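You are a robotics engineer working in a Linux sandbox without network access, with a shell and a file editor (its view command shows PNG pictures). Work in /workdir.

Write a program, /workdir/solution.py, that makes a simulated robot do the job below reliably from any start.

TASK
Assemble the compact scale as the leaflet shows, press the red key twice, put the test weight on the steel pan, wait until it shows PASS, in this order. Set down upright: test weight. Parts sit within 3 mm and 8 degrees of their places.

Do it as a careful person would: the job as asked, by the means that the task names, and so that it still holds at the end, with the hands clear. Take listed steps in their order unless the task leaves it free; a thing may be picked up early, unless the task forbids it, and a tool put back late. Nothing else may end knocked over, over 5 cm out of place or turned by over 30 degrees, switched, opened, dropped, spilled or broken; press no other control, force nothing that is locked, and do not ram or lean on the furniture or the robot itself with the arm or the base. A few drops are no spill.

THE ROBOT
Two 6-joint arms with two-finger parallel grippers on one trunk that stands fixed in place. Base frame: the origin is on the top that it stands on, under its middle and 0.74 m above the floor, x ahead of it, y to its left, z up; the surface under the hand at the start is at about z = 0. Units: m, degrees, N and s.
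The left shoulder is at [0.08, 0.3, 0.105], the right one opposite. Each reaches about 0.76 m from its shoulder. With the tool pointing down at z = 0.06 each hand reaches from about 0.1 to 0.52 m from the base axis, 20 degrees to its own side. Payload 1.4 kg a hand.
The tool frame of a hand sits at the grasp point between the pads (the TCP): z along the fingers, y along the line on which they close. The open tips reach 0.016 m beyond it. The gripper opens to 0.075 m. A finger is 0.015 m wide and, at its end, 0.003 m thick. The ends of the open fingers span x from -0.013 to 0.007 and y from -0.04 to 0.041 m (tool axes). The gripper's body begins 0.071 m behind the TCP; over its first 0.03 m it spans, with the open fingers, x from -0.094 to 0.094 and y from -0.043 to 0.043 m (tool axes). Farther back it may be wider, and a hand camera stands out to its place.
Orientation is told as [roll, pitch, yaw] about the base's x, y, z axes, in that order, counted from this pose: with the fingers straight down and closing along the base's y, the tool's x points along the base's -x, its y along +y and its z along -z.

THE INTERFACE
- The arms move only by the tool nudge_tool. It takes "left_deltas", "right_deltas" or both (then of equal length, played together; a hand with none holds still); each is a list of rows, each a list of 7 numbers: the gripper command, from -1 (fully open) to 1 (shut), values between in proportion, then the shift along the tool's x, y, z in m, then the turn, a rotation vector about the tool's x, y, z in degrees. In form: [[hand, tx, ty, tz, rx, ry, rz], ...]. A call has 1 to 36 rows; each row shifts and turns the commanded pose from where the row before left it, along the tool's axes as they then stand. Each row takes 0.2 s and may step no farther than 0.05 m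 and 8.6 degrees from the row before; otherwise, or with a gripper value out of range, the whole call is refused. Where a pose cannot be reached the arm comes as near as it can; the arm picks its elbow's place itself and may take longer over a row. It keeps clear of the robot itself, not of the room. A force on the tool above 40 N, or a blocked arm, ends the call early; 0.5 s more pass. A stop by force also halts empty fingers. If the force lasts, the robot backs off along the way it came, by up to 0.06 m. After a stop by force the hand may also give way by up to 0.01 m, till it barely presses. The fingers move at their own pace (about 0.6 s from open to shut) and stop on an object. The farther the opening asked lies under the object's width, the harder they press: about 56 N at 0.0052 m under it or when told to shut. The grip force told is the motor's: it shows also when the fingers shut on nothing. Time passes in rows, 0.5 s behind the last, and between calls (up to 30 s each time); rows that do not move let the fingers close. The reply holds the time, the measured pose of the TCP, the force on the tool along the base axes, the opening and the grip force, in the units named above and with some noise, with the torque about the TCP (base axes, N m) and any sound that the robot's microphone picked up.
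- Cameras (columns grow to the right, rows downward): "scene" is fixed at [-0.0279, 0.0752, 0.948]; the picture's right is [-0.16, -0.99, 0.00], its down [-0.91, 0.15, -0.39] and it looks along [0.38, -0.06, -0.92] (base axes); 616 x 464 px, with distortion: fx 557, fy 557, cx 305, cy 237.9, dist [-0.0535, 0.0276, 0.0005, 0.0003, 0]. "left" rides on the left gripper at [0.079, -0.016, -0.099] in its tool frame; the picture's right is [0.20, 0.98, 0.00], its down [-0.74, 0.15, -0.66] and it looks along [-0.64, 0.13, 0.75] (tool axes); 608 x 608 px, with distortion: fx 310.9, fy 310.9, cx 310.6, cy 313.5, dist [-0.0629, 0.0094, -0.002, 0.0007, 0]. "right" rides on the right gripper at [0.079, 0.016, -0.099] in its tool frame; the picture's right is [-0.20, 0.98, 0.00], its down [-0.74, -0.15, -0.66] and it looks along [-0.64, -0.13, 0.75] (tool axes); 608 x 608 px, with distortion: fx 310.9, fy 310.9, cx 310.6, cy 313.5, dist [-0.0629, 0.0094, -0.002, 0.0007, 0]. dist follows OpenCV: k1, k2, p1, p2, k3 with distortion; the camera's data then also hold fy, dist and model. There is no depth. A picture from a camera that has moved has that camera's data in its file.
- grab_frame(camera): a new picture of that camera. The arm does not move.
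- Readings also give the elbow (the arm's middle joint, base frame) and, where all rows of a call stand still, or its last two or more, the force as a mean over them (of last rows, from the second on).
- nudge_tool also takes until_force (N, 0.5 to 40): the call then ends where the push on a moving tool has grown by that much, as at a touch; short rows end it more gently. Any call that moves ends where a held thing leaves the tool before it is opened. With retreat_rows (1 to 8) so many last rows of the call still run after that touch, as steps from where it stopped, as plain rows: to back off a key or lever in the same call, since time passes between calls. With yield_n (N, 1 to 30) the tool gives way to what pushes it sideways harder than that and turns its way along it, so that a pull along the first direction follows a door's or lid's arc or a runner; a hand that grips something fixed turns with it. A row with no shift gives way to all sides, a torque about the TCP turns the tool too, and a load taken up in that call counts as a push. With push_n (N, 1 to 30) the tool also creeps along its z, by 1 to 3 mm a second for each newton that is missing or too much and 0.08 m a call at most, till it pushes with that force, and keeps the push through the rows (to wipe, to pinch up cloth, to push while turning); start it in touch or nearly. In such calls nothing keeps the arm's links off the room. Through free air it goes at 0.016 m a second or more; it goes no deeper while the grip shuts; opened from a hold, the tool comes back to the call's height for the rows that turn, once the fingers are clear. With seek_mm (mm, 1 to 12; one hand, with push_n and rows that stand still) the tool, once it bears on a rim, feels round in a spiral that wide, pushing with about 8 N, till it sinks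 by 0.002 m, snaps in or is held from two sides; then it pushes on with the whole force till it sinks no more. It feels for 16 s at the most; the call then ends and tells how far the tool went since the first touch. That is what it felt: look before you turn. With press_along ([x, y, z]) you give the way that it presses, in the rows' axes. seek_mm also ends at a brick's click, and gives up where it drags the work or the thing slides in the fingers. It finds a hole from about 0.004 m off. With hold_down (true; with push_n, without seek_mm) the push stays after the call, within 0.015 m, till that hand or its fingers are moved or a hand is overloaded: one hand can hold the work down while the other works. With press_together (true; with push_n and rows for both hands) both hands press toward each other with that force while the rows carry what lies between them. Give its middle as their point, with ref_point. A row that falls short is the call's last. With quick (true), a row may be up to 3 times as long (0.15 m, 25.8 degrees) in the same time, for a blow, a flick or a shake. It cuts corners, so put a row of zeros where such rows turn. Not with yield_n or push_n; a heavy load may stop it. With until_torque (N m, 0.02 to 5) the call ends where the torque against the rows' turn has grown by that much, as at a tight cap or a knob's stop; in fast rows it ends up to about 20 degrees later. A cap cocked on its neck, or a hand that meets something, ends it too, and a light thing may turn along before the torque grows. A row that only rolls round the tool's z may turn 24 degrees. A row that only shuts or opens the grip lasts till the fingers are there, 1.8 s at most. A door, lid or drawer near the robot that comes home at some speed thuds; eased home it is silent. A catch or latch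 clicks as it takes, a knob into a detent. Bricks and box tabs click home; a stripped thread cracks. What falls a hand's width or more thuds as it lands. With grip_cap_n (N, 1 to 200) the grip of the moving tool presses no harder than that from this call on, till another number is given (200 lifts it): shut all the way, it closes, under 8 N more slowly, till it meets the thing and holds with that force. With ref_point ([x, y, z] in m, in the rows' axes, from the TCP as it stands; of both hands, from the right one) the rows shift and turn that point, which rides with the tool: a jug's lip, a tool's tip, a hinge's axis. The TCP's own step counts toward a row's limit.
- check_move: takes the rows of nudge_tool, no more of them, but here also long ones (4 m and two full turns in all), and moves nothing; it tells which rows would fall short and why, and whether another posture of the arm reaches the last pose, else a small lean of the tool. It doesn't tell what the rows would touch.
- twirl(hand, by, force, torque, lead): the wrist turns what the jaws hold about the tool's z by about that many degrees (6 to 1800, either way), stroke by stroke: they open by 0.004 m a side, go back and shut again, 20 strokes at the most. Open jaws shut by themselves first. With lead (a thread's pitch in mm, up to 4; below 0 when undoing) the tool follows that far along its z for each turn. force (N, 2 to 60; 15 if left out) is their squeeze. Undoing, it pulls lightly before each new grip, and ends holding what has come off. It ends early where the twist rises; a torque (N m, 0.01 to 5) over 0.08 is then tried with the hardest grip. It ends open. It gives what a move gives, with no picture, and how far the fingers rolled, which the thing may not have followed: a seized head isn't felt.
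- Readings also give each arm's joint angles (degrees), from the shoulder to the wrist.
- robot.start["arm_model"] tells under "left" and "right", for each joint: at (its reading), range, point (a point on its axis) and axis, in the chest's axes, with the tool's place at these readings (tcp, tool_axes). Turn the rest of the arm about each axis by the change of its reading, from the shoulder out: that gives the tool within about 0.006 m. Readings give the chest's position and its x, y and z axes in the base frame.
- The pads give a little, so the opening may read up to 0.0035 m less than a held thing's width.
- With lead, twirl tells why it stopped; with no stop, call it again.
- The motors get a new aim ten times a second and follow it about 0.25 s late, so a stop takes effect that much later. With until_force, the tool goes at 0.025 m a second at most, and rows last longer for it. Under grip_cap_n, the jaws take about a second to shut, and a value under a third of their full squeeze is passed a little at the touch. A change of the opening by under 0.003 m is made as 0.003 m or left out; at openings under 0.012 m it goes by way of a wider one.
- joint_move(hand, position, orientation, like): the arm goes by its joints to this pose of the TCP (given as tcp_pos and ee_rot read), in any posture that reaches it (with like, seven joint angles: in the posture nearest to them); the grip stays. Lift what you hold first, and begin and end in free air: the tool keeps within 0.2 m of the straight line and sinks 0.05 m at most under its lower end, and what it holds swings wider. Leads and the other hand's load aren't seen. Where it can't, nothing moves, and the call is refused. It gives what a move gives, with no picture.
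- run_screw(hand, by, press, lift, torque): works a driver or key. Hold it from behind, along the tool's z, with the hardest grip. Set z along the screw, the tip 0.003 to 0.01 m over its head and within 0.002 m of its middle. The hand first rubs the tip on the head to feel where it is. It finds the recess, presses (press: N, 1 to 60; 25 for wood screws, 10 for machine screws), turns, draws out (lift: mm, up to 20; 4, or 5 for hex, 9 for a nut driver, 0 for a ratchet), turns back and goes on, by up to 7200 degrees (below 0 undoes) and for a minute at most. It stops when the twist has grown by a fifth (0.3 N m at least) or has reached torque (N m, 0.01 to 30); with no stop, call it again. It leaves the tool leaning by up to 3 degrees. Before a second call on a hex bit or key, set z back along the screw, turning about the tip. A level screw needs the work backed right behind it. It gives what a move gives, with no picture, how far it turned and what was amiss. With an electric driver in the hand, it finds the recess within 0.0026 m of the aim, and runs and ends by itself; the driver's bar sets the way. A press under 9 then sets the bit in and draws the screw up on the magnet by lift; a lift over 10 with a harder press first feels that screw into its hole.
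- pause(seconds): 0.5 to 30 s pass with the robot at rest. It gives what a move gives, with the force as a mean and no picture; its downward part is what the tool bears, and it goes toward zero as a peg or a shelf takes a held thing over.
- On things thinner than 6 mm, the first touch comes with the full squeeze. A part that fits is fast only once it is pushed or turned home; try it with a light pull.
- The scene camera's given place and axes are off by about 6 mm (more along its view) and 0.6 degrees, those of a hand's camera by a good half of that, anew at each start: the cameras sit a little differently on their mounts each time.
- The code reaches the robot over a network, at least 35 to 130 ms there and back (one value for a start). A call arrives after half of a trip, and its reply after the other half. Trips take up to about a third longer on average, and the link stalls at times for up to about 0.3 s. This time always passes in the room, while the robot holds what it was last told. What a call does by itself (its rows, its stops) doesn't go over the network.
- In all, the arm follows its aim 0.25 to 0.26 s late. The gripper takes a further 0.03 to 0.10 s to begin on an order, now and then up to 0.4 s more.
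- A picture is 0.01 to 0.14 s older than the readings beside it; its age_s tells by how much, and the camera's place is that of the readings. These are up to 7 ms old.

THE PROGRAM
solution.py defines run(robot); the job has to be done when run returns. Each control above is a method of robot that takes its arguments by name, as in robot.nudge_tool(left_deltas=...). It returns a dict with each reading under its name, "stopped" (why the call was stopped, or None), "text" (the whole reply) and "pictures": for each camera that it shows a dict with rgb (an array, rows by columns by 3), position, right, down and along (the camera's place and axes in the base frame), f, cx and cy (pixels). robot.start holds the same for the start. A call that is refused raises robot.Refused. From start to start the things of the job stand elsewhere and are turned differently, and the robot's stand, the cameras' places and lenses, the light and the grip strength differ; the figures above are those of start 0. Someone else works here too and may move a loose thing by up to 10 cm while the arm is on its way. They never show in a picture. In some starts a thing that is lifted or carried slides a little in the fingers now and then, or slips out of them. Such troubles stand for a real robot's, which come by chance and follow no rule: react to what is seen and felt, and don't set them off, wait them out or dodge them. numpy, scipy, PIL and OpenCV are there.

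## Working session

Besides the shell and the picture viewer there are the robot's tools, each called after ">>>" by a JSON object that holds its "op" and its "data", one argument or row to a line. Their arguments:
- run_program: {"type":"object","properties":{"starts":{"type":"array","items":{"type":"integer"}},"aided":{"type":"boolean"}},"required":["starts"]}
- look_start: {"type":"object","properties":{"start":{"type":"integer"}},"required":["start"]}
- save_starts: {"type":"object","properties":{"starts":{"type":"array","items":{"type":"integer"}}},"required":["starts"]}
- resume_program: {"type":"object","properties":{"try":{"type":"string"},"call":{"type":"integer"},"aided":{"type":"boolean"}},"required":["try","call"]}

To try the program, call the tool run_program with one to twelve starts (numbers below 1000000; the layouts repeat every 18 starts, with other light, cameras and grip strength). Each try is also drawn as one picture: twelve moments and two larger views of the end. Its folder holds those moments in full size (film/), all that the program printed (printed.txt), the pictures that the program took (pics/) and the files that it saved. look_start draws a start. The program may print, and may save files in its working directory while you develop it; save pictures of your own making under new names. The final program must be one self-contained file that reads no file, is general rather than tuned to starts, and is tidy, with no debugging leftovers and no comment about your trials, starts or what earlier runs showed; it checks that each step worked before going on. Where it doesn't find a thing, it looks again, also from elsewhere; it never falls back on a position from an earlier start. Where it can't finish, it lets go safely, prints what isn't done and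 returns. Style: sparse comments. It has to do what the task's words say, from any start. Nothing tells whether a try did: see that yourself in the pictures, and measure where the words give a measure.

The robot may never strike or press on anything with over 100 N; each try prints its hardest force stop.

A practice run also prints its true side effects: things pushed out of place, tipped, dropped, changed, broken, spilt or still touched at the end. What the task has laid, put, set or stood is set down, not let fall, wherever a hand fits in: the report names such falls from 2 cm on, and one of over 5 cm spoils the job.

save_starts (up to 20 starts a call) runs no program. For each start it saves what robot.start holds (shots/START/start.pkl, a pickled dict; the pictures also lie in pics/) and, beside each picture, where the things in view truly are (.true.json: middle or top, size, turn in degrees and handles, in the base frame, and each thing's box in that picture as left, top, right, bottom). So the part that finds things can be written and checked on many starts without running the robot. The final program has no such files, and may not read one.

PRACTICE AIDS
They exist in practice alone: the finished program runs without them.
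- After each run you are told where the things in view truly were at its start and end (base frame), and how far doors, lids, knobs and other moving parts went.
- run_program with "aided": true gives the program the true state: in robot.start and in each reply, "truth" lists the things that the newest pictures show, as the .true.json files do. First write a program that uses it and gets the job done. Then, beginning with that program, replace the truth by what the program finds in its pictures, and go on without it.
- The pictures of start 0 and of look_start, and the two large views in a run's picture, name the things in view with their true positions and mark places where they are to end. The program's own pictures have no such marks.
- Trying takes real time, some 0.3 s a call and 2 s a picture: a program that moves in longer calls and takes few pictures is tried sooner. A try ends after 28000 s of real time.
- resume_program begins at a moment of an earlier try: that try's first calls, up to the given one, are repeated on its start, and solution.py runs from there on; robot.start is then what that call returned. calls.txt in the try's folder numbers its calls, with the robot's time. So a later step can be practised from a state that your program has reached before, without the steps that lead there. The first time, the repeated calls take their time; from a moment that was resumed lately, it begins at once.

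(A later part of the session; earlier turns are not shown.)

```bash
cd /workdir; cat src/p1_geom.py src/p2_kin.py src/p3_vision.py
```

```text
import contextlib
import copy
import itertools
from collections import namedtuple
from functools import partial

import cv2
import numpy as np
from scipy.spatial.transform import Rotation

MM = 1e-3
DEG = np.pi / 180
X, Y, Z = np.eye(3)
DOWN = np.diag([-1.0, 1.0, -1.0])
SIDES = ("left", "right")


class Failed(Exception):
    """A step did not work."""


# ---------------------------------------------------------------- geometry

def rot(vector):
    return cv2.Rodrigues(np.asarray(vector, float))[0]


def rotvec(R):
    return Rotation.from_matrix(R).as_rotvec()


def pose(R=np.eye(3), t=(0, 0, 0)):
    M = np.eye(4)
    M[:3, :3], M[:3, 3] = R, t
    return M


def shift(t):
    return pose(t=t)


def turn(vector):
    return pose(rot(vector))


def inv(M):
    return pose(M[:3, :3].T, -M[:3, :3].T @ M[:3, 3])


def move(M, points):
    return np.asarray(points) @ M[:3, :3].T + M[:3, 3]


def exp(d):
    return pose(rot(d[:3]), d[3:])


def log(M):
    return np.r_[rotvec(M[:3, :3]), M[:3, 3]]


def flattened(M):
    """What a pose has of a slide and a turn on the plane z = 0."""
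    return exp(log(M) * [0, 0, 1, 1, 1, 0])


def adjoint(M):
    """Takes a twist [turn, shift] from the frame M to its parent."""
    R = M[:3, :3]
    return np.block([[R, np.zeros((3, 3))], [np.cross(M[:3, 3], R.T).T, R]])


def spread(degrees, millimetres):
    """Covariance of a twist."""
    return np.diag(np.r_[np.ones(3) * degrees * DEG, np.ones(3) * millimetres * MM] ** 2)


def unit(v):
    return v / (np.linalg.norm(v, axis=-1, keepdims=True) + 1e-12)


def norm(v):
    return np.linalg.norm(v, axis=-1)


def wrap(angle):
    return (angle + np.pi) % (2 * np.pi) - np.pi


def aligning(a, b):
    """The smallest rotation that takes direction a to direction b."""
    axis = np.cross(a, b)
    return rot(unit(axis) * np.arctan2(norm(axis), a @ b))


def rectangle(x, y, a, b, r=0.0):
    signs = [(1, 1), (-1, 1), (-1, -1), (1, -1)]
    arc = np.linspace(0, np.pi / 2, 5 if r else 1)
    return np.array([[x + sx * (a - r) + r * np.cos(t + k * np.pi / 2),
                      y + sy * (b - r) + r * np.sin(t + k * np.pi / 2)]
                     for k, (sx, sy) in enumerate(signs) for t in arc])


def circle(r, n=36):
    t = np.arange(n) * 2 * np.pi / n
    return r * np.c_[np.cos(t), np.sin(t)]


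def solid(outline, *heights):
    """Corners in metres of a prism that is given in millimetres."""
    return np.vstack([np.c_[outline, np.full(len(outline), z)] for z in heights]) * MM


def lathe(*profile):
    """Corners of a round solid; its profile is pairs of radius and height in millimetres."""
    return np.vstack([solid(circle(r), z) for r, z in profile])

# ---------------------------------------------------------------- kinematics

class Chain:
    """Closed-form kinematics of one arm. Joint angles are in radians."""

    def __init__(self, model, chest):
        used = [0, 1, 3, 4, 5, 6]
        self.low, self.high = np.array(model["range"])[used].T * DEG
        self.home = np.array(model["at"])[used] * DEG
        self.points = np.array(model["point"])[used] + chest
        self.axes = unit(np.array(model["axis"])[used])
        self.tool = pose(Rotation.from_matrix(np.array(model["tool_axes"]).T).as_matrix(), model["tcp"] + chest)
        straight = self.home * [0, 1, 1, 1, 0, 0] + [0, 0, 0, 0, np.pi / 2, 0]
        self.tool, self.points, self.axes = self.frames(straight)
        self.home = straight
        self.signs = np.sign([self.axes[0, 2], self.axes[4, 0], self.axes[5, 2]])
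        wrist = self.points[5] + self.axes[5] * ((self.points[4] - self.points[5]) @ self.axes[5])
        self.wrist = move(inv(self.tool), wrist)
        flat = (np.vstack([self.points[:4], wrist]) @ [1, 0, 1j])
        self.shoulder = flat[1] - flat[0].real
        self.links = np.diff(flat[1:])
        self.pitch = np.arctan2(-self.tool[0, 2], -self.tool[2, 2])

    def frames(self, q):
        M, points, axes = np.eye(4), [], []
        for point, axis, angle in zip(self.points, self.axes, q - self.home):
            points.append(move(M, point))
            axes.append(M[:3, :3] @ axis)
            R = rot(axis * angle)
            M = M @ pose(R, point - R @ point)
        return M @ self.tool, np.array(points), np.array(axes)

    def forward(self, q):
        return self.frames(q)[0]

    def jacobian(self, q):
        """Turn and shift of the tool in base axes for each joint."""
        M, points, axes = self.frames(q)
        return np.vstack([axes.T, np.cross(axes, M[:3, 3] - points).T])

    def solve(self, M):
        """Joint angles for one pose or an array of poses; NaN beyond reach."""
        R = M[..., :3, :3]
        wrist = M[..., :3, 3] + R @ self.wrist
        ground = (wrist - self.points[0]) @ [1, 1j, 0]
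        heading = np.angle(ground)
        level = (R[..., 0, :] + 1j * R[..., 1, :]) * np.exp(-1j * heading)[..., None]
        pitch = np.arctan2(-level[..., 2].real, -R[..., 2, 2])
        side = np.arcsin(np.clip(level[..., 2].imag, -1, 1))
        ahead = level.real * np.cos(pitch)[..., None] - R[..., 2, :] * np.sin(pitch)[..., None]
        roll = np.arctan2(-ahead[..., 1], -ahead[..., 0])
        total = pitch - self.pitch
        upper, fore, last = self.links
        reach = np.abs(ground) + 1j * wrist[..., 2] - self.shoulder - last * np.exp(-1j * total)
        cosine = (np.abs(reach) ** 2 - abs(upper) ** 2 - abs(fore) ** 2) / (2 * abs(upper) * abs(fore))
        bend = np.arccos(np.where(np.abs(cosine) < 1, cosine, np.nan))
        second = bend + np.angle(fore / upper)
        first = np.angle((upper + fore * np.exp(-1j * second)) * np.conj(reach))
        change = [heading * self.signs[0], first, second, total - first - second,
                  side * self.signs[1], roll * self.signs[2]]
        return self.home + np.stack(change, -1)

    def margin(self, q):
        """Distance to the nearest joint limit."""
        return np.nan_to_num(np.minimum(q - self.low, self.high - q).min(-1), nan=-1.0)



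# ---------------------------------------------------------------- vision

# Colour weights: the inside of an outline is higher in this channel than its outside.
LIGHT = np.array([0.33, 0.34, 0.33])
BLUE = np.array([-0.7, 0.0, 0.7])
RED = np.array([0.7, -0.35, -0.35])
YELLOW = np.array([0.35, 0.35, -0.7])
DARK = np.array([1.5, -4.0, 1.6])
GREEN = np.array([-0.8, 1.6, -0.8])
LIME = np.array([-0.6, 0.9, -0.3])
ANY = np.zeros(3)

Edges = namedtuple("Edges", "points pixels normals colours")
Fit = namedtuple("Fit", "pose score count information")
NOTHING = Fit(np.eye(4), 0.0, 0, np.zeros((6, 6)))


class Shape:
    """Convex solids that form one silhouette, or lie in layers along z, and convex marks that face away from z = 0.

    Of a sleeve round the z axis only the side towards the camera counts. A glossy shape may also look white.
    """

    def __init__(self, solids, marks=(), layered=False, sleeve=False, glossy=False):
        self.solids, self.marks = list(solids), list(marks)
        self.layered, self.sleeve, self.glossy = layered, sleeve, glossy


class View:
    """A picture, the camera's pose and the pixels that are known to be covered."""

    def __init__(self, picture):
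        self.image = picture["rgb"].astype(np.float32)
        self.size = np.array(self.image.shape[1::-1])
        self.focal = np.array([picture["f"], picture.get("fy", picture["f"])])
        self.centre = np.array([picture["cx"], picture["cy"]])
        self.dist = np.array(picture.get("dist", np.zeros(5)), float)
        axes = np.array([picture["right"], picture["down"], picture["along"]]).T
        self.pose = pose(Rotation.from_matrix(axes).as_matrix(), picture["position"])
        self.covered = np.zeros(self.image.shape[:2], np.uint8)

    def flatten(self, points):
        local = move(inv(self.pose), points)
        depth = np.maximum(local[..., 2:], 0.01)
        return local[..., :2] / depth, depth[..., 0]

    def ahead(self, corners, M):
        """The part of a convex solid at pose M that lies in front of the camera."""
        depth = move(inv(self.pose) @ M, corners)[:, 2] - 0.02
        front, back = depth > 0, depth <= 0
        if front.all() or back.all():
            return corners
        share = (depth[front, None] / (depth[front, None] - depth[back]))[..., None]
        return np.vstack([corners[front], *(corners[front, None] * (1 - share) + corners[back] * share)])

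    def distort(self, flat):
        k1, k2, p1, p2, k3 = self.dist
        x, y = flat[..., 0], flat[..., 1]
        r = np.minimum(x * x + y * y, 3.0)
        gain = 1 + r * (k1 + r * (k2 + r * k3))
        bent = [x * gain + 2 * p1 * x * y + p2 * (r + 2 * x * x), y * gain + p1 * (r + 2 * y * y) + 2 * p2 * x * y]
        return np.stack(bent, -1) * self.focal + self.centre

    def project(self, points):
        return self.distort(self.flatten(points)[0])

    def shows(self, pixels):
        inside = ((pixels > 3) & (pixels < self.size - 4)).all(-1)
        index = np.clip(pixels, 0, self.size - 1).round().astype(int)
        return inside & (self.covered[index[..., 1], index[..., 0]] == 0)

    def sample(self, pixels, image=None):
        return cv2.remap(self.image if image is None else image, pixels.astype(np.float32), None,
                         cv2.INTER_LINEAR, borderMode=cv2.BORDER_REPLICATE)

    def without(self, solids, border=3):
        """This view with the given convex solids covered."""
        other = copy.copy(self)
        other.covered = self.covered.copy()
        for corners in solids:
            flat, depth = self.flatten(self.ahead(corners, np.eye(4)))
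            if depth.max() > 0.02:
                hull = cv2.convexHull(np.clip(flat, -4, 4).astype(np.float32))[:, 0]
                rim = np.linspace(hull, np.roll(hull, -1, 0), 6, axis=1).reshape(-1, 2)
                rim = [self.distort(rim).round().astype(np.int32)]
                cv2.fillPoly(other.covered, rim, 1)
                cv2.polylines(other.covered, rim, True, 1, 2 * border + 1)
        return other

    def edges(self, shape, M, step=3.0):
        """Evenly spaced points on the visible outlines of a shape at pose M."""
        eye = move(inv(M), self.pose[:3, 3])
        pieces = shape.solids + [mark for mark in shape.marks if eye[2] / mark[0][-1, 2] > 1]
        ends, sides = [], []
        for corners, _ in pieces:
            corners = self.ahead(corners, M)
            flat, depth = self.flatten(move(M, corners))
            hull = cv2.convexHull((flat * 300).astype(np.float32), returnPoints=False)[:, 0]
            ends.append(np.c_[corners / depth[:, None], 1 / depth, flat][hull])
            sides.append(len(hull))
        first, last = np.vstack(ends), np.vstack([np.roll(e, -1, 0) for e in ends])
        owner = np.repeat(np.arange(len(pieces)), sides)
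        along = (last - first)[:, 4:]
        outward = unit(along[:, ::-1] * [1, -1])
        run = np.r_[0, np.cumsum(norm(along) * self.focal[0])]
        at = np.arange(step / 2, run[-1], step)
        side = np.searchsorted(run, at, "right") - 1
        mixed = first[side] + (last - first)[side] * ((at - run[side]) / np.diff(run)[side])[:, None]
        flat = mixed[:, 4:]
        pixels = self.distort(flat)
        keep = self.shows(pixels) & (mixed[:, 3] < 40) & (norm(flat) < 1.6)
        if len(shape.solids) > 1:
            beyond = (flat + outward[side] * 1.5 / self.focal[0]) @ outward.T - (first[:, 4:] * outward).sum(1)
            inside = np.maximum.reduceat(beyond, np.r_[0, np.cumsum(sides)[:-1]], 1)[:, :len(shape.solids)] < 0
            if shape.layered:
                distances = np.array([abs(eye[2] - corners[:, 2].mean()) for corners, _ in pieces])
                inside &= distances[:len(shape.solids)] < distances[owner[side], None]
            keep &= ~inside.any(1) | (owner[side] >= len(shape.solids))
        tangent = self.distort(flat + 1e-4 * unit(along)[side]) - pixels
        colours = np.array([colour for _, colour in pieces])[owner[side]]
        points = mixed[:, :3] / mixed[:, 3:4]
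        if shape.sleeve:
            keep &= (unit(points[:, :2]) * unit((eye - points)[:, :2])).sum(1) > -0.15
        found = points, pixels, unit(tangent[:, ::-1] * [1, -1]), colours
        return Edges(*[a[keep] for a in found])

    def search(self, edges, radius, glossy):
        """Distance along each normal to the likeliest edge, and that edge's contrast."""
        steps = np.arange(-radius - 1.5, radius + 1.6, 0.5)
        line = edges.pixels[:, None] + steps[:, None] * edges.normals[:, None]
        aside = edges.normals[:, None, ::-1] * [1, -1]
        profile = (self.sample(line - aside) + self.sample(line) + self.sample(line + aside)) / 3
        change = (profile[:, :-4] + profile[:, 1:-3] - profile[:, 3:-1] - profile[:, 4:]) / 2
        fall = contrast(change, edges.colours)
        if glossy:
            fall = np.maximum(fall, change @ LIGHT / 3 * (profile[:, :-4].min(-1) > 190))
        steps, left, middle, right = steps[3:-3], fall[:, :-2], fall[:, 1:-1], fall[:, 2:]
        merit = np.sqrt(np.maximum(middle, 0)) * np.exp(-0.5 * (steps / radius) ** 2)
        merit *= (middle >= left) & (middle > right) & self.shows(line[:, 3:-3])
        best = np.arange(len(merit)), merit.argmax(1)
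        bend = np.minimum(left[best] - 2 * middle[best] + right[best], -1e-6)
        offset = steps[best[1]] + 0.25 * np.clip((left[best] - right[best]) / bend, -1, 1)
        return offset, np.where(merit[best] > 0, middle[best], 0)

    def slopes(self, edges, M):
        """How far each edge point moves along its normal under a twist of the shape."""
        points = move(M, edges.points)
        change = self.project(points[:, None] + 1e-5 * M[:3, :3].T) - self.project(points)[:, None]
        gradient = (change * edges.normals[:, None]).sum(-1) / 1e-5
        return np.c_[np.cross(edges.points, gradient), gradient]

    def falls(self, blur):
        soft = cv2.GaussianBlur(self.image, (0, 0), blur)
        return [cv2.Sobel(soft, -1, *order) * (-blur / 4) for order in ((1, 0), (0, 1))]

    def agreement(self, falls, edges, at):
        """For each column of pixels, how well the picture shows the edges with their points there."""
        fall = sum(self.sample(at, f) * n[:, None, None] for f, n in zip(falls, edges.normals.T))
        return (np.tanh(contrast(fall, edges.colours) / 12) * self.shows(at)).sum(0) / (len(at) + 5)

    def scan(self, shape, poses, radius, blur):
        """Slides each pose's outline over the picture; gives (score, pose), best first."""
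        falls, span = self.falls(blur), np.arange(0, radius + 1, blur)
        span = np.r_[-span[:0:-1], span]
        slides = np.stack(np.meshgrid(span, span), -1).reshape(-1, 2)
        results = []
        for M in poses:
            edges = thinned(self.edges(shape, M), 120)
            if len(edges.points) < 8:
                continue
            score = self.agreement(falls, edges, edges.pixels[:, None] + slides)
            J = self.slopes(edges, M)[:, 3:] @ M[:2, :3].T
            d = np.linalg.solve(J.T @ J + np.eye(2), J.T @ edges.normals @ slides[score.argmax()])
            results.append((score.max(), shift([*d, 0]) @ M))
        return sorted(results, key=lambda result: -result[0])


def thinned(edges, count):
    return Edges(*[a[::len(a) // count + 1] for a in edges])


def contrast(fall, colours):
    signed = np.einsum("nsc,nc->ns", fall, colours)
    blind = ~colours.any(1)
    signed[blind] = norm(fall[blind]) / 2
    return signed


def fit(shape, views, start, doubt, radii=(8, 6, 4, 3, 2, 2), prior=None):
    """Moves a shape onto the edges in the views; doubt is the covariance of the prior pose.

    Where there are several views, each may shift by a pixel or so on its own.
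    """
    M, prior, count = start, start if prior is None else prior, len(views)
    stiffness = np.eye(6 + 2 * count) * (2.0 if count > 1 else 1e6)
    stiffness[:6, :6] = np.linalg.inv(doubt)
    shifts = np.zeros((count, 2))
    for radius in radii:
        seen = []
        for k, view in enumerate(views):
            edges = view.edges(shape, M)
            if len(edges.points):
                edges = edges._replace(pixels=edges.pixels + shifts[k])
                J = np.c_[view.slopes(edges, M), np.kron(np.eye(count)[k], edges.normals)]
                seen.append((*view.search(edges, radius, shape.glossy), J))
        if not seen:
            return NOTHING._replace(pose=M)
        offset, strength, J = (np.concatenate(a) for a in zip(*seen))
        pull, d = stiffness @ np.r_[log(inv(M) @ prior), -shifts.ravel()], np.zeros(len(stiffness))
        for softness in (3, 1.5, 1, 1):
            weight = np.clip(strength / 20, 0, 1) / (1 + ((offset - J @ d) * 4 / radius / softness) ** 2)
            weight /= max(1.0, radius / 2) ** 2
            information = (J.T * weight) @ J
            d = np.linalg.solve(information + stiffness, (J.T * weight) @ offset + pull)
        M, shifts = M @ exp(d[:6]), shifts + d[6:].reshape(-1, 2)
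    hits = (np.abs(offset - J @ d) < 0.9) & (strength > 5)
    return Fit(M, hits.mean(), int(hits.sum()), information[:6, :6])
```

```bash
cd /workdir; cat src/p4_models.py src/p5_arm.py
```

```text
# ---------------------------------------------------------------- the things of the job
# The world frame has the base's axes and lies on the table under the middle of the scale.

def chamfered(x, y, a, b, low, high, edge):
    return np.vstack([solid(rectangle(x, y, a, b), low, high - edge), solid(rectangle(x, y, a - edge, b - edge), high)])


BOARD, DECK = 9 * MM, 30 * MM
SCALE = Shape([], [
    (solid(rectangle(0, 0, 97.65, 51.66, 2.6), 30), LIGHT),
    *[(solid(rectangle(x, 5.64, 4.96, 9.19), 30), BLUE) for x in (56.5, 79.5)],
    *[(solid(rectangle(x, -8.4, 4.96, 4.85), 30), -BLUE) for x in (56.5, 79.5)],
    (solid(rectangle(-73.5, 16, 15.4, 28.9, 1.5), 30, 30.6), -LIGHT),
    (solid(rectangle(-73.5, 16, 12.04, 26.05), 30.6), LIGHT + YELLOW),
    (solid(rectangle(-63, -34, 7.46, 12.03, 3), 30.5, 33.5), RED),
    (solid(rectangle(-86, -34, 7.46, 12.03, 3), 30.5, 33.5), -LIGHT),
    *[(chamfered(x, y, 3, 3, 30, 35.3, 1), -LIGHT) for x in (-39, 31) for y in (-23.5, 23.5)],
    *[(solid(rectangle(68, y, 21, 1.57), 30, 42.6), -LIGHT) for y in (-27.19, 27.19)]])

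SITE = Shape([], SCALE.marks + [(solid(rectangle(0, 0, 135.25, 260.3), 9), GREEN)])
KEY, DISPLAY = np.array([[-63, -34, 33.5], [-73.5, 16, 30.6]]) * MM
PEGS = [solid(rectangle(x, y, 2, 2), 9, 18) for x in (-93, -75, -49, -31) for y in (110, 145)]
PEGS += [solid(rectangle(-65, -125, 4.5, 4.5), 9, 23), solid(rectangle(0, 0, 111, 34), 9, 17),
         solid(rectangle(0, 0, 61, 65), 9, 17)]
PLANK = solid(rectangle(0, 0, 135, 260), 0, 9)
BODY = solid(rectangle(0, 0, 103, 57, 8), 9, 30)
FITTINGS = [corners for corners, _ in SCALE.marks[7:]]
FITTINGS += [solid(circle(10) + [-4, 0], 30, 39), solid(rectangle(-4, 0, 4.5, 4.5), 30, 50)]
FITTINGS += [solid(rectangle(x, y, 1.6, 2.2), 30, 38) for x in (47.6, 65.4, 70.6, 88.4) for y in (-18, 18)]
LEAFLET = [solid(rectangle(300 + z / 5, 0, 148 - z / 5, 290), 0, z + 12) for z in range(0, 265, 12)]
# The robot's own post and feet, in its base frame.
STAND = [solid(circle(52), 0, 600), *[solid(rectangle(60, y, 40, 102), 0, 2.5) for y in (-300, 300)],
         *[solid(circle(58) + [66, y], 0, 150) for y in (-300, 300)]]


def lattice(corners, step, hollow):
    """Points all through the bounds of a solid, or only on their top and sides."""
    spans = [np.linspace(a, b, int((b - a) / step) + 2) for a, b in zip(corners.min(0), corners.max(0))]
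    points = np.stack(np.meshgrid(*spans), -1)
    kept = np.ones(points.shape[:3], bool)
    kept[1:-1, 1:-1, :-1] = not hollow
    points[..., :2] *= np.minimum(1, norm(corners[:, :2]).max() / (norm(points[..., :2]) + 1e-9))[..., None]
    return points[kept]


class Kind:
    """A sort of part. Its frame has z along its axis, and starts at its foot (a battery's middle)."""

    def __init__(self, name, shape, holds, turns, force=40, give=0.0, body=None, rests=("standing",), least=0.55, weight=0.0):
        self.name, self.shape, self.rests, self.least = name, shape, rests, least
        self.force, self.give, self.weight = force, give, weight
        self.solids = body or [corners for corners, _ in shape.solids]
        self.corners = np.vstack(self.solids)
        self.middle = (self.corners.max(0) + self.corners.min(0)) / 2
        self.size, self.round = np.ptp(self.corners, axis=0), turns > 2
        self.points = lattice(self.corners, 8 * MM, False)
        self.crust = np.vstack([lattice(corners, 5 * MM, True) for corners in self.solids])
        self.twins = np.array([turn(Z * angle) for angle in np.arange(turns) * 2 * np.pi / turns])
        self.grasps, self.widths, self.costs = (np.array(a) for a in zip(*holds))


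def holds(across, width, point, pitches, cost=0.0, upward=Z, leeway=45):
    """Grasps that close along `across` with the ends of the pads round the point (mm).

    A forward pitch brings the camera over the part, from where it judges the part's place best.
    """
    upright = np.c_[np.cross(across, -upward), across, -upward]
    return [(pose(upright @ rot(Y * pitch * DEG), np.array(point) * MM) @ shift(-PAD), width * MM,
             cost + ((pitch - 16) / leeway) ** 2) for pitch in pitches]


def endwise(length, middle):
    return [hold for across in (Z, -Z) for hold in holds(across, length, (0, 0, middle), [0], ROUGH, upward=Y)]


def hoop(inner, outer, height, count=12):
    arcs = circle(1, 3 * count)
    arcs = [np.roll(arcs, -3 * k, 0)[:4] for k in range(count)]
    return [solid(np.vstack([outer * arc, inner * arc[::3]]), 0, height) for arc in arcs]


def painted(colour, solids):
    return Shape([(corners, colour) for corners in solids])


PAD = np.array([0.5, 0, 12.5]) * MM
PITCHES, STEEP, ASKEW = range(-32, 33, 8), (-64, -56, -48, 48, 56, 64), (-106, -90, -76, 76, 90, 106)
# A grasp of this cost only serves to get a part out of an awkward place.
ROUGH, WIDE = 6.0, range(-64, 65, 16)
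BATTERY = Kind(
    "battery",
    Shape([(lathe((6.9, -24.15), (6.9, 9.8)), BLUE), (lathe((6.9, 9.8), (6.9, 23.2)), -BLUE)],
          [(lathe((6.9, -24.15)), -BLUE), (lathe((6.9, 23.2)), BLUE)], layered=True, sleeve=True),
    [hold for across in (X, -X) for hold in holds(across, 14, (0, -0.5, 0), PITCHES, upward=Y, leeway=22)]
    + [hold for across, z in itertools.product((X, -X), (-16, 16))
       for hold in holds(across, 14, (0, -0.5, z), (-56, -36, 0, 36, 56), ROUGH, upward=Y)] + endwise(50, 0),
    turns=48, body=[lathe((7, -25), (7, 25))], rests=("lying",))
COVER = Kind(
    "battery cover", painted(DARK, [solid(rectangle(0, 0, 31.5, 24.5, 1), 0, 18)]),
    holds(Y, 49, (0, 0, 9), (*PITCHES, *STEEP)) + holds(X, 63, (0, 0, 9), (*PITCHES, *STEEP), 1.0), turns=2)
LEVEL = Kind(
    "bubble level",
    Shape([(lathe((7.2, 0), (7.6, 0.6), (7.6, 14), (7.1, 14.6)), YELLOW)], [(lathe((6.6, 14.8)), LIME)], glossy=True),
    holds(Y, 16, (0, 0, 12.5), PITCHES) + holds(Y, 16, (0, 0, 8), STEEP + ASKEW)
    + holds(Y, 16, (0, 0, 3), (-40, 40, *STEEP), ROUGH, upward=-Z) + endwise(15, 7.5),
    turns=24, body=[lathe((8, 0), (8, 15))], rests=("standing", "lying"))
SEAL = Kind(
    "dust seal", painted(RED, hoop(11, 15, 8.6)),
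    holds(Y, 30, (0, 0, 5.5), range(-64, 65, 8)) + holds(Y, 30, (0, 0, 7), PITCHES, 2.0),
    turns=24, force=1.5, give=9 * MM, rests=("standing", "lying"))
GUARD = Kind(
    "pan guard",
    painted(BLUE, [solid(wall, 0, 17.8) for s in (-1, 1)
                   for wall in (rectangle(s * 28.45, 0, 1.35, 41.4), rectangle(0, s * 40.05, 29.8, 1.35))]),
    [hold for y in (0, -10, 10) for hold in holds(X, 60, (0, y, 10), (*PITCHES, *STEEP), abs(y) / 20)]
    + [hold for y in (-40, 40) for hold in holds(Y, 2.7, (0, y, 10), WIDE, ROUGH)]
    + [hold for x in (-28.5, 28.5) for hold in holds(X, 2.7, (x, 0, 10), WIDE, ROUGH + 1)], turns=2, force=25)
SUPPORT = Kind(
    "pan support",
    painted(DARK, [solid(rectangle(0, 0, 7.9, 7.9), 0, 13.6), solid(rectangle(0, 0, 6.2, 30), 5.5, 12.7),
                   *[chamfered(0, y, 22.1, 3.9, 4.5, 13.7, 1.4) for y in (-29.7, 29.7)]]),
    holds(X, 16, (0, 0, 8), PITCHES[1:-1]) + holds(X, 16, (0, 0, 11), PITCHES[1:-1], 1.0)
    + holds(Y, 67, (0, 0, 10), (*PITCHES, *STEEP), 2.0)
    + [hold for y in (-30, 30) for hold in holds(X, 44, (0, y, 10), (*PITCHES, *STEEP), 3.0)]
    + [hold for x, y in rectangle(0, 0, 16, 29.7) for hold in holds(Y, 7.8, (x, y, 9), WIDE, ROUGH)], turns=2)
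PAN = Kind(
    "steel pan", painted(ANY, [solid(rectangle(0, 0, 24.4, 35.9, 0.5), 10)]),
    holds(X, 49, (0, 0, 8), (*PITCHES, *STEEP)) + holds(X, 49, (0, 0, 9.5), PITCHES, 1.0) + holds(Y, 72, (0, 0, 6), WIDE, ROUGH),
    turns=2, force=25, body=[solid(rectangle(0, 0, 24.5, 36), 0, 10)], least=0.65)
WEIGHT = Kind(
    "test weight",
    Shape([(lathe((18, 0), (18.8, 1), (18.8, 49)), ANY), (lathe((18.8, 49), (14.5, 52.5)), ANY),
           (lathe((13.5, 57), (16.4, 60), (16.4, 63.5), (13.3, 66)), ANY)], layered=True),
    holds(Y, 38, (0, 0, 33), PITCHES) + [(shift(G[:3, 2] * 5 * MM) @ G, width, cost) for G, width, cost in
                                         holds(Y, 38, (0, 0, 30), (-64, -58, -52, -46, 46, 52, 58, 64) + ASKEW)]
    + endwise(66, 33),
    turns=24, force=200, rests=("standing", "lying"), least=0.4, weight=4.9)
TOUCH = Kind("red key", painted(RED, [lathe((1, 0))]), holds(Y, 5, (0, 0, 8), [0]), turns=24)

# A seat has the pushes that take a part home; they end at the snap, if it has one.
Seat = namedtuple("Seat", "kind pose pushes snaps tolerance", defaults=[2.5 * MM])
CROSSWISE = rot(Z * np.pi / 2)
FIRM = (5, 8, 12, 16, 21, 27)
ASSEMBLY = [
    Seat(BATTERY, pose(rot(X * np.pi / 2), [0.0795, 0, 0.037]), FIRM, True),
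    Seat(BATTERY, pose(rot(X * np.pi / 2), [0.0565, 0, 0.037]), FIRM, True),
    Seat(COVER, pose(CROSSWISE, [0.068, 0, DECK]), FIRM, True),
    Seat(LEVEL, shift([-0.022, -0.042, 0.0237]), FIRM, True),
    Seat(SEAL, shift([-0.004, 0, DECK]), (2,), False),
    Seat(GUARD, pose(CROSSWISE, [-0.004, 0, DECK]), (4,), False),
    Seat(SUPPORT, pose(CROSSWISE, [-0.004, 0, 0.0395]), FIRM, True),
    Seat(PAN, pose(CROSSWISE, [-0.004, 0, 0.0455]), (3,), False)]
WEIGHING = Seat(WEIGHT, shift([-0.004, 0, 0.0555]), (), False, 10 * MM)

# A finger's sections from its tip up: z, its back edge in x, its front edge, its thickness.
FINGER = np.array([[16, -3.5, 4.5, 2.3], [11, -7, 7, 3.2], [0, -15, 7, 5.3], [-12, -24, 7, 7.6],
                   [-36, -44, 7, 18], [-48, -65, 7, 24], [-58, -94, 7, 29], [-72, -94, 7, 35]])


def finger(width, heights):
    """Corners of one finger's sections at the given heights."""
    back, front, thick = (np.interp(-np.asarray(heights), -FINGER[:, 0], FINGER[:, k]) for k in (1, 2, 3))
    corners = [np.c_[x, y + width / 2 / MM, heights] for x in (back, front) for y in (0 * thick, thick)]
    return np.stack(corners, 1) * MM


def gripper(width):
    """Convex solids of a hand in its tool frame."""
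    sections = finger(width, FINGER[:, 0])
    pieces = [sections[a:b].reshape(-1, 3) for a, b in ((0, 4), (3, 5), (4, 8))]
    return pieces + [p * [1, -1, 1] for p in pieces] + [solid(rectangle(-43, 0, 51, 51), -70, -95)]


def skin(width, side):
    """Points all over a hand and its camera, in its tool frame."""
    heights = [16, 13, 10, 6, 2, -3, -8, -14, -21, -28, -36, -43, -50, -58]
    points = []
    for back, outer_back, front, outer_front in finger(width, heights):
        count = int((front - back)[0] / (3 * MM + (0.016 - back[2]) / 7)) + 2
        points += [np.linspace(back, front, count), np.linspace(outer_back, outer_front, count)]
    points = np.vstack(points)
    camera = 16 if side == "right" else -16
    rest = [solid(rectangle(x, 0, 0, y), -70, -92) for x in (-97, -43, 10) for y in (0, 25, 52, 36 + width / 2 / MM)]
    rest += [solid(circle(r, 8) + [x, y], *z) for r, x, y, z in (
        (33, -44, 0, (-120, -150)), (55, -44, 0, (-170, -200)), (0, 79, camera, (-92,)),
        (20, 81, camera, (-90,)), (32, 86, camera, (-102, -130)))]
    return np.unique(np.vstack([points, points * [1, -1, 1], *rest]), axis=0)


# ---------------------------------------------------------------- one arm

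class Arm:
    """Moves an arm in the world frame, and learns its errors from pictures of the scale."""

    STICTION = np.array([0.18, 0.32, 0.24, 0.27, 0.2, 0.2]) * DEG
    FINE = np.array([0.05, 0.05, 0.06, 0.1, 0.1, 0.25]) * DEG
    STIFFNESS = np.array([80.0, 80.0, 80.0, 10.0, 10.0, 10.0])
    SAG = np.array([0.0, 0.06, 0.08, 0.24, 0.8, 0.0]) * DEG
    BACKLASH = 0.125 * DEG
    OPEN = 75 * MM
    # Doubt about the joint offsets, the camera's mount and the arm's foot.
    DOUBT = np.r_[np.array([0.5, 1, 1, 3, 1.5, 3, 0.3, 0.3, 0.3]) * DEG, np.array([4, 4, 6]) * MM,
                  np.array([0.8, 0.8, 1.5]) * DEG, np.array([25, 20, 4]) * MM]

    def __init__(self, robot, side, base):
        self.robot, self.side = robot, side
        start = robot.start
        self.chain = Chain(start["arm_model"][side], np.array(start["chest position"]))
        self.foot = base @ shift(self.chain.points[0])
        self.errors = np.zeros(18)
        self.sightings = []
        self.fix = np.eye(4)
        self.slack, self.load, self.opening, self.parked = 0.0, 0.0, self.OPEN, True
        self.q, self.unsure, self.heard, self.emptied = None, 10.0, "", False
        self.read(start)
        self.aim, self.rest = self.q.copy(), self.q.copy()
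        self.mount = inv(self.chain.forward(self.q)) @ View(start["pictures"][side]).pose

    @property
    def base(self):
        return self.foot @ exp(self.errors[12:]) @ shift(-self.chain.points[0])

    @property
    def camera(self):
        return self.mount @ exp(self.errors[6:12])

    @property
    def tool(self):
        return self.fix @ self.place(self.q + self.play(self.q))

    @property
    def headroom(self):
        """The least height at which to travel; a load makes the arm droop on the way."""
        return (10 + 3.5 * self.load) * MM

    def play(self, q):
        """What backlash and weight add to the readings q."""
        M, points, axes = self.chain.frames(q)
        lever = move(M, [-0.02, 0, -0.11]) - points + self.load / 4.9 * (M[:3, 3] - points)
        return self.SAG * (np.cross(lever, -9.81 * Z) * axes).sum(1) + np.eye(6)[0] * self.slack

    def place(self, q):
        return self.base @ self.chain.forward(q + self.errors[:6])

    def joints(self, M):
        """Joint readings that put the tool at the pose or poses M."""
        return self.chain.solve(inv(self.fix @ self.base) @ M) - self.errors[:6]

    def track(self, q):
        if self.q is not None:
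            self.slack = np.clip(self.slack - (q - self.q)[0], -self.BACKLASH, self.BACKLASH)
        self.q = q

    def read(self, reply):
        self.reply = reply  #dbg
        R = Rotation.from_euler("xyz", reply[self.side + "_ee_rot"], degrees=True).as_matrix() @ DOWN
        q = self.chain.solve(pose(R, reply[self.side + "_tcp_pos"]))
        self.track(q if np.isfinite(q).all() else np.delete(reply[self.side + "_joint angles"], 2) * DEG)
        self.width = reply[self.side + "_width"]

    def rows(self, way, pace):
        """Rows that lead from the present aim through the joint angles in way, in the steps that the robot resolves."""
        rows, q = [], self.aim
        M = self.chain.forward(q)
        for goal in np.clip(way, self.chain.low + 0.3 * DEG, self.chain.high - 0.3 * DEG):
            path = [self.chain.forward(between) for between in np.linspace(q, goal, 7)]
            d = np.array([log(inv(a) @ b) for a, b in zip(path, path[1:])]) * 6
            count = int(max(*norm(d[:, 3:]) / 0.032, *norm(d[:, :3]) / (6.5 * DEG), *np.abs(goal - q) / (6 * DEG)) / pace) + 1
            for between in np.linspace(q, goal, count + 1)[1:]:
                d = log(inv(M) @ self.chain.forward(between))
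                turning, shifting = np.round(d[:3] / DEG, 1), np.round(d[3:], 4)
                M = M @ exp(np.r_[turning * DEG, shifting])
                rows.append([float(a) for a in (1 - 2 * self.opening / self.OPEN, *shifting, *turning)])
            q = goal
        return rows

    def allows(self, way):
        """Whether the robot itself is out of the way."""
        rows = self.rows(way, 1.0)
        if len(rows) > 36:
            rows = self.rows(way, len(rows) / max(35 - len(way), 1))
        return "fall short" not in self.robot.check_move(**{self.side + "_deltas": rows[:36]})["text"]

    def run(self, way, pace=1.0, free=True, **options):
        """Goes through the joint angles in way; tells whether nothing ended the move early."""
        rows = self.rows(way, pace)
        for first in range(0, len(rows), 36):
            reply = self.robot.nudge_tool(**{self.side + "_deltas": rows[first:first + 36]}, **options)
            self.heard += str(reply.get("heard", ""))
            if reply["stopped"] or any("out of reach" in key for key in reply):
                self.read(reply)
                self.aim, self.unsure = self.q.copy(), 10.0
                self.emptied |= "left the tool" in str(reply["stopped"])
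                return False
        self.unsure += 0.3 + np.abs(way[-1] - self.q).max() / (5 * DEG)
        expected = self.q
        for goal in way:
            self.track(expected)
            expected = np.clip(expected, goal - self.STICTION, goal + self.STICTION)
        self.read(reply)
        # In free air the readings show where the command has really got to.
        trust = free * self.unsure / (self.unsure + 1)
        self.aim = np.clip(way[-1], self.chain.low, self.chain.high) + trust * (self.q - expected)
        self.unsure *= 1 - trust
        return True

    def grip(self, opening, **options):
        self.opening = min(opening, self.OPEN)
        self.run([self.aim], free=False, **options)

    def clasp(self, force):
        """Shuts the fingers until they rest on something with that force."""
        for _ in range(4):
            before = self.width
            self.grip(0, grip_cap_n=force)
            if before - self.width < MM:
                break

    def target(self, M):
        q = self.joints(M)
        if not np.isfinite(q).all():
            raise Failed("the %s arm cannot reach" % self.side)
        return q - self.play(q)

    def glide(self, *stops, pace=0.2, free=True):
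        """Goes straight from stop to stop. Joints that have to move are led by their friction, the others left slack."""
        way = []
        for start, end in zip((self.tool, *stops), stops):
            d = log(inv(start) @ end)
            way += [self.target(start @ exp(share * d)) for share in np.linspace(0, 1, int(norm(d[3:]) / 0.008) + 2)[1:]]
        change = way[-1] - self.q
        lead = np.where(np.abs(change) > self.FINE, np.sign(change) * self.STICTION, 0.3 * (self.aim - self.q))
        return self.run([q + lead for q in [self.q] + way + way[-1:]], pace, free)

    def descend(self, M, sideways, upward):
        """Comes down to M, from above so that the joints' friction is known; tells whether it is within the limits."""
        for _ in range(4):
            off = (self.tool - M)[:3, 3]
            if off[2] < 1.5 * MM + norm(off[:2]):
                self.glide(shift(7 * MM * Z) @ M, pace=0.4)
            self.glide(M)
            off, turned = (self.tool - M)[:3, 3], log(self.tool @ inv(M))[:3]
            note("   align", off / MM, turned / DEG)  #dbg
            if norm(off[:2]) < sideways and abs(off[2]) < upward and norm(turned) < 1.5 * DEG:
                return True
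        return False

    def push(self, force, depth=0.0, pace=0.3):
        """Presses down with the pads on what lies that far under them."""
        _, points, axes = self.chain.frames(self.q + self.errors[:6])
        torques = (np.cross(move(inv(self.base) @ self.tool, PAD) - points, -force * Z) * axes).sum(1)
        lead = np.clip(self.aim - self.q, -self.STICTION, self.STICTION) + torques / self.STIFFNESS
        return self.run([self.target(shift(-depth * Z) @ self.tool) + lead] * 2, pace, free=False)

    def look(self):
        view = View(self.robot.grab_frame(camera=self.side)["pictures"][self.side])
        view.arm, view.joints, view.pose = self, self.q + self.play(self.q), self.tool @ self.camera
        return view.without([move(self.tool, corners) for corners in gripper(self.width)], 3)

    def predict(self, joints):
        """The camera's pose, its twist for each of the arm's errors, and the noise that remains."""
        tool, points, axes = self.chain.frames(joints + self.errors[:6])
        base = self.base
        camera = base @ tool @ self.camera
        J = np.c_[adjoint(base) @ np.vstack([axes.T, np.cross(points, axes).T]), adjoint(camera),
                  adjoint(base @ shift(self.chain.points[0]))]
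        A = adjoint(base @ tool)
        return camera, J, A @ spread(0.07, 0.3) @ A.T

    def calibrate(self):
        """Fits the arm's errors to all sightings of the scale."""
        for _ in range(3):
            normal = np.diag(self.DOUBT ** -2.0)
            pull = -normal @ self.errors
            for joints, camera, doubt in self.sightings:
                predicted, J, noise = self.predict(joints)
                miss, weight = log(camera @ inv(predicted)), np.linalg.inv(doubt + noise)
                if len(self.sightings) > 4:
                    weight /= 1 + miss @ weight @ miss / 40
                normal, pull = normal + J.T @ weight @ J, pull + J.T @ weight @ miss
            self.errors = self.errors + np.linalg.solve(normal, pull)
        self.doubt = np.linalg.inv(normal)

    def rebase(self, M):
        self.foot = M @ self.foot
        self.sightings = [(joints, M @ camera, doubt) for joints, camera, doubt in self.sightings]

    def register(self, view, covering=()):
        """Finds the scale in a fresh view, and corrects the view and the arm by it."""
        if not self.sightings:
            self.calibrate()
        clear = view.without(covering)
        _, J, noise = self.predict(view.joints)
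        doubt = 4 * (J @ self.doubt @ J.T + noise)
        found = fit(SITE, [clear], np.eye(4), doubt, (5, 4, 3, 2, 2))
        if found.score < 0.75 and (len(self.sightings) < 5 or self.load):
            guesses = np.random.default_rng(0).multivariate_normal(np.zeros(6), doubt / 3, 100)
            tries = [fit(SCALE, [clear], M, doubt + spread(1, 5), (12, 10, 8, 6, 6, 4, 4, 3, 2, 2))
                     for _, M in clear.scan(SCALE, map(exp, guesses), 45, 3.0)[:4]]
            found = max(tries + [found], key=lambda result: result.score)
        view.score = found.score
        if found.score < (0.75 if len(self.sightings) < 5 else 0.6) or found.count < 60:
            return False
        view.pose = inv(found.pose) @ view.pose
        self.sightings.append((view.joints, view.pose, np.linalg.inv(found.information + np.linalg.inv(spread(3, 10)))))
        self.calibrate()
        self.fix = view.pose @ inv(self.predict(view.joints)[0])
        return True
```

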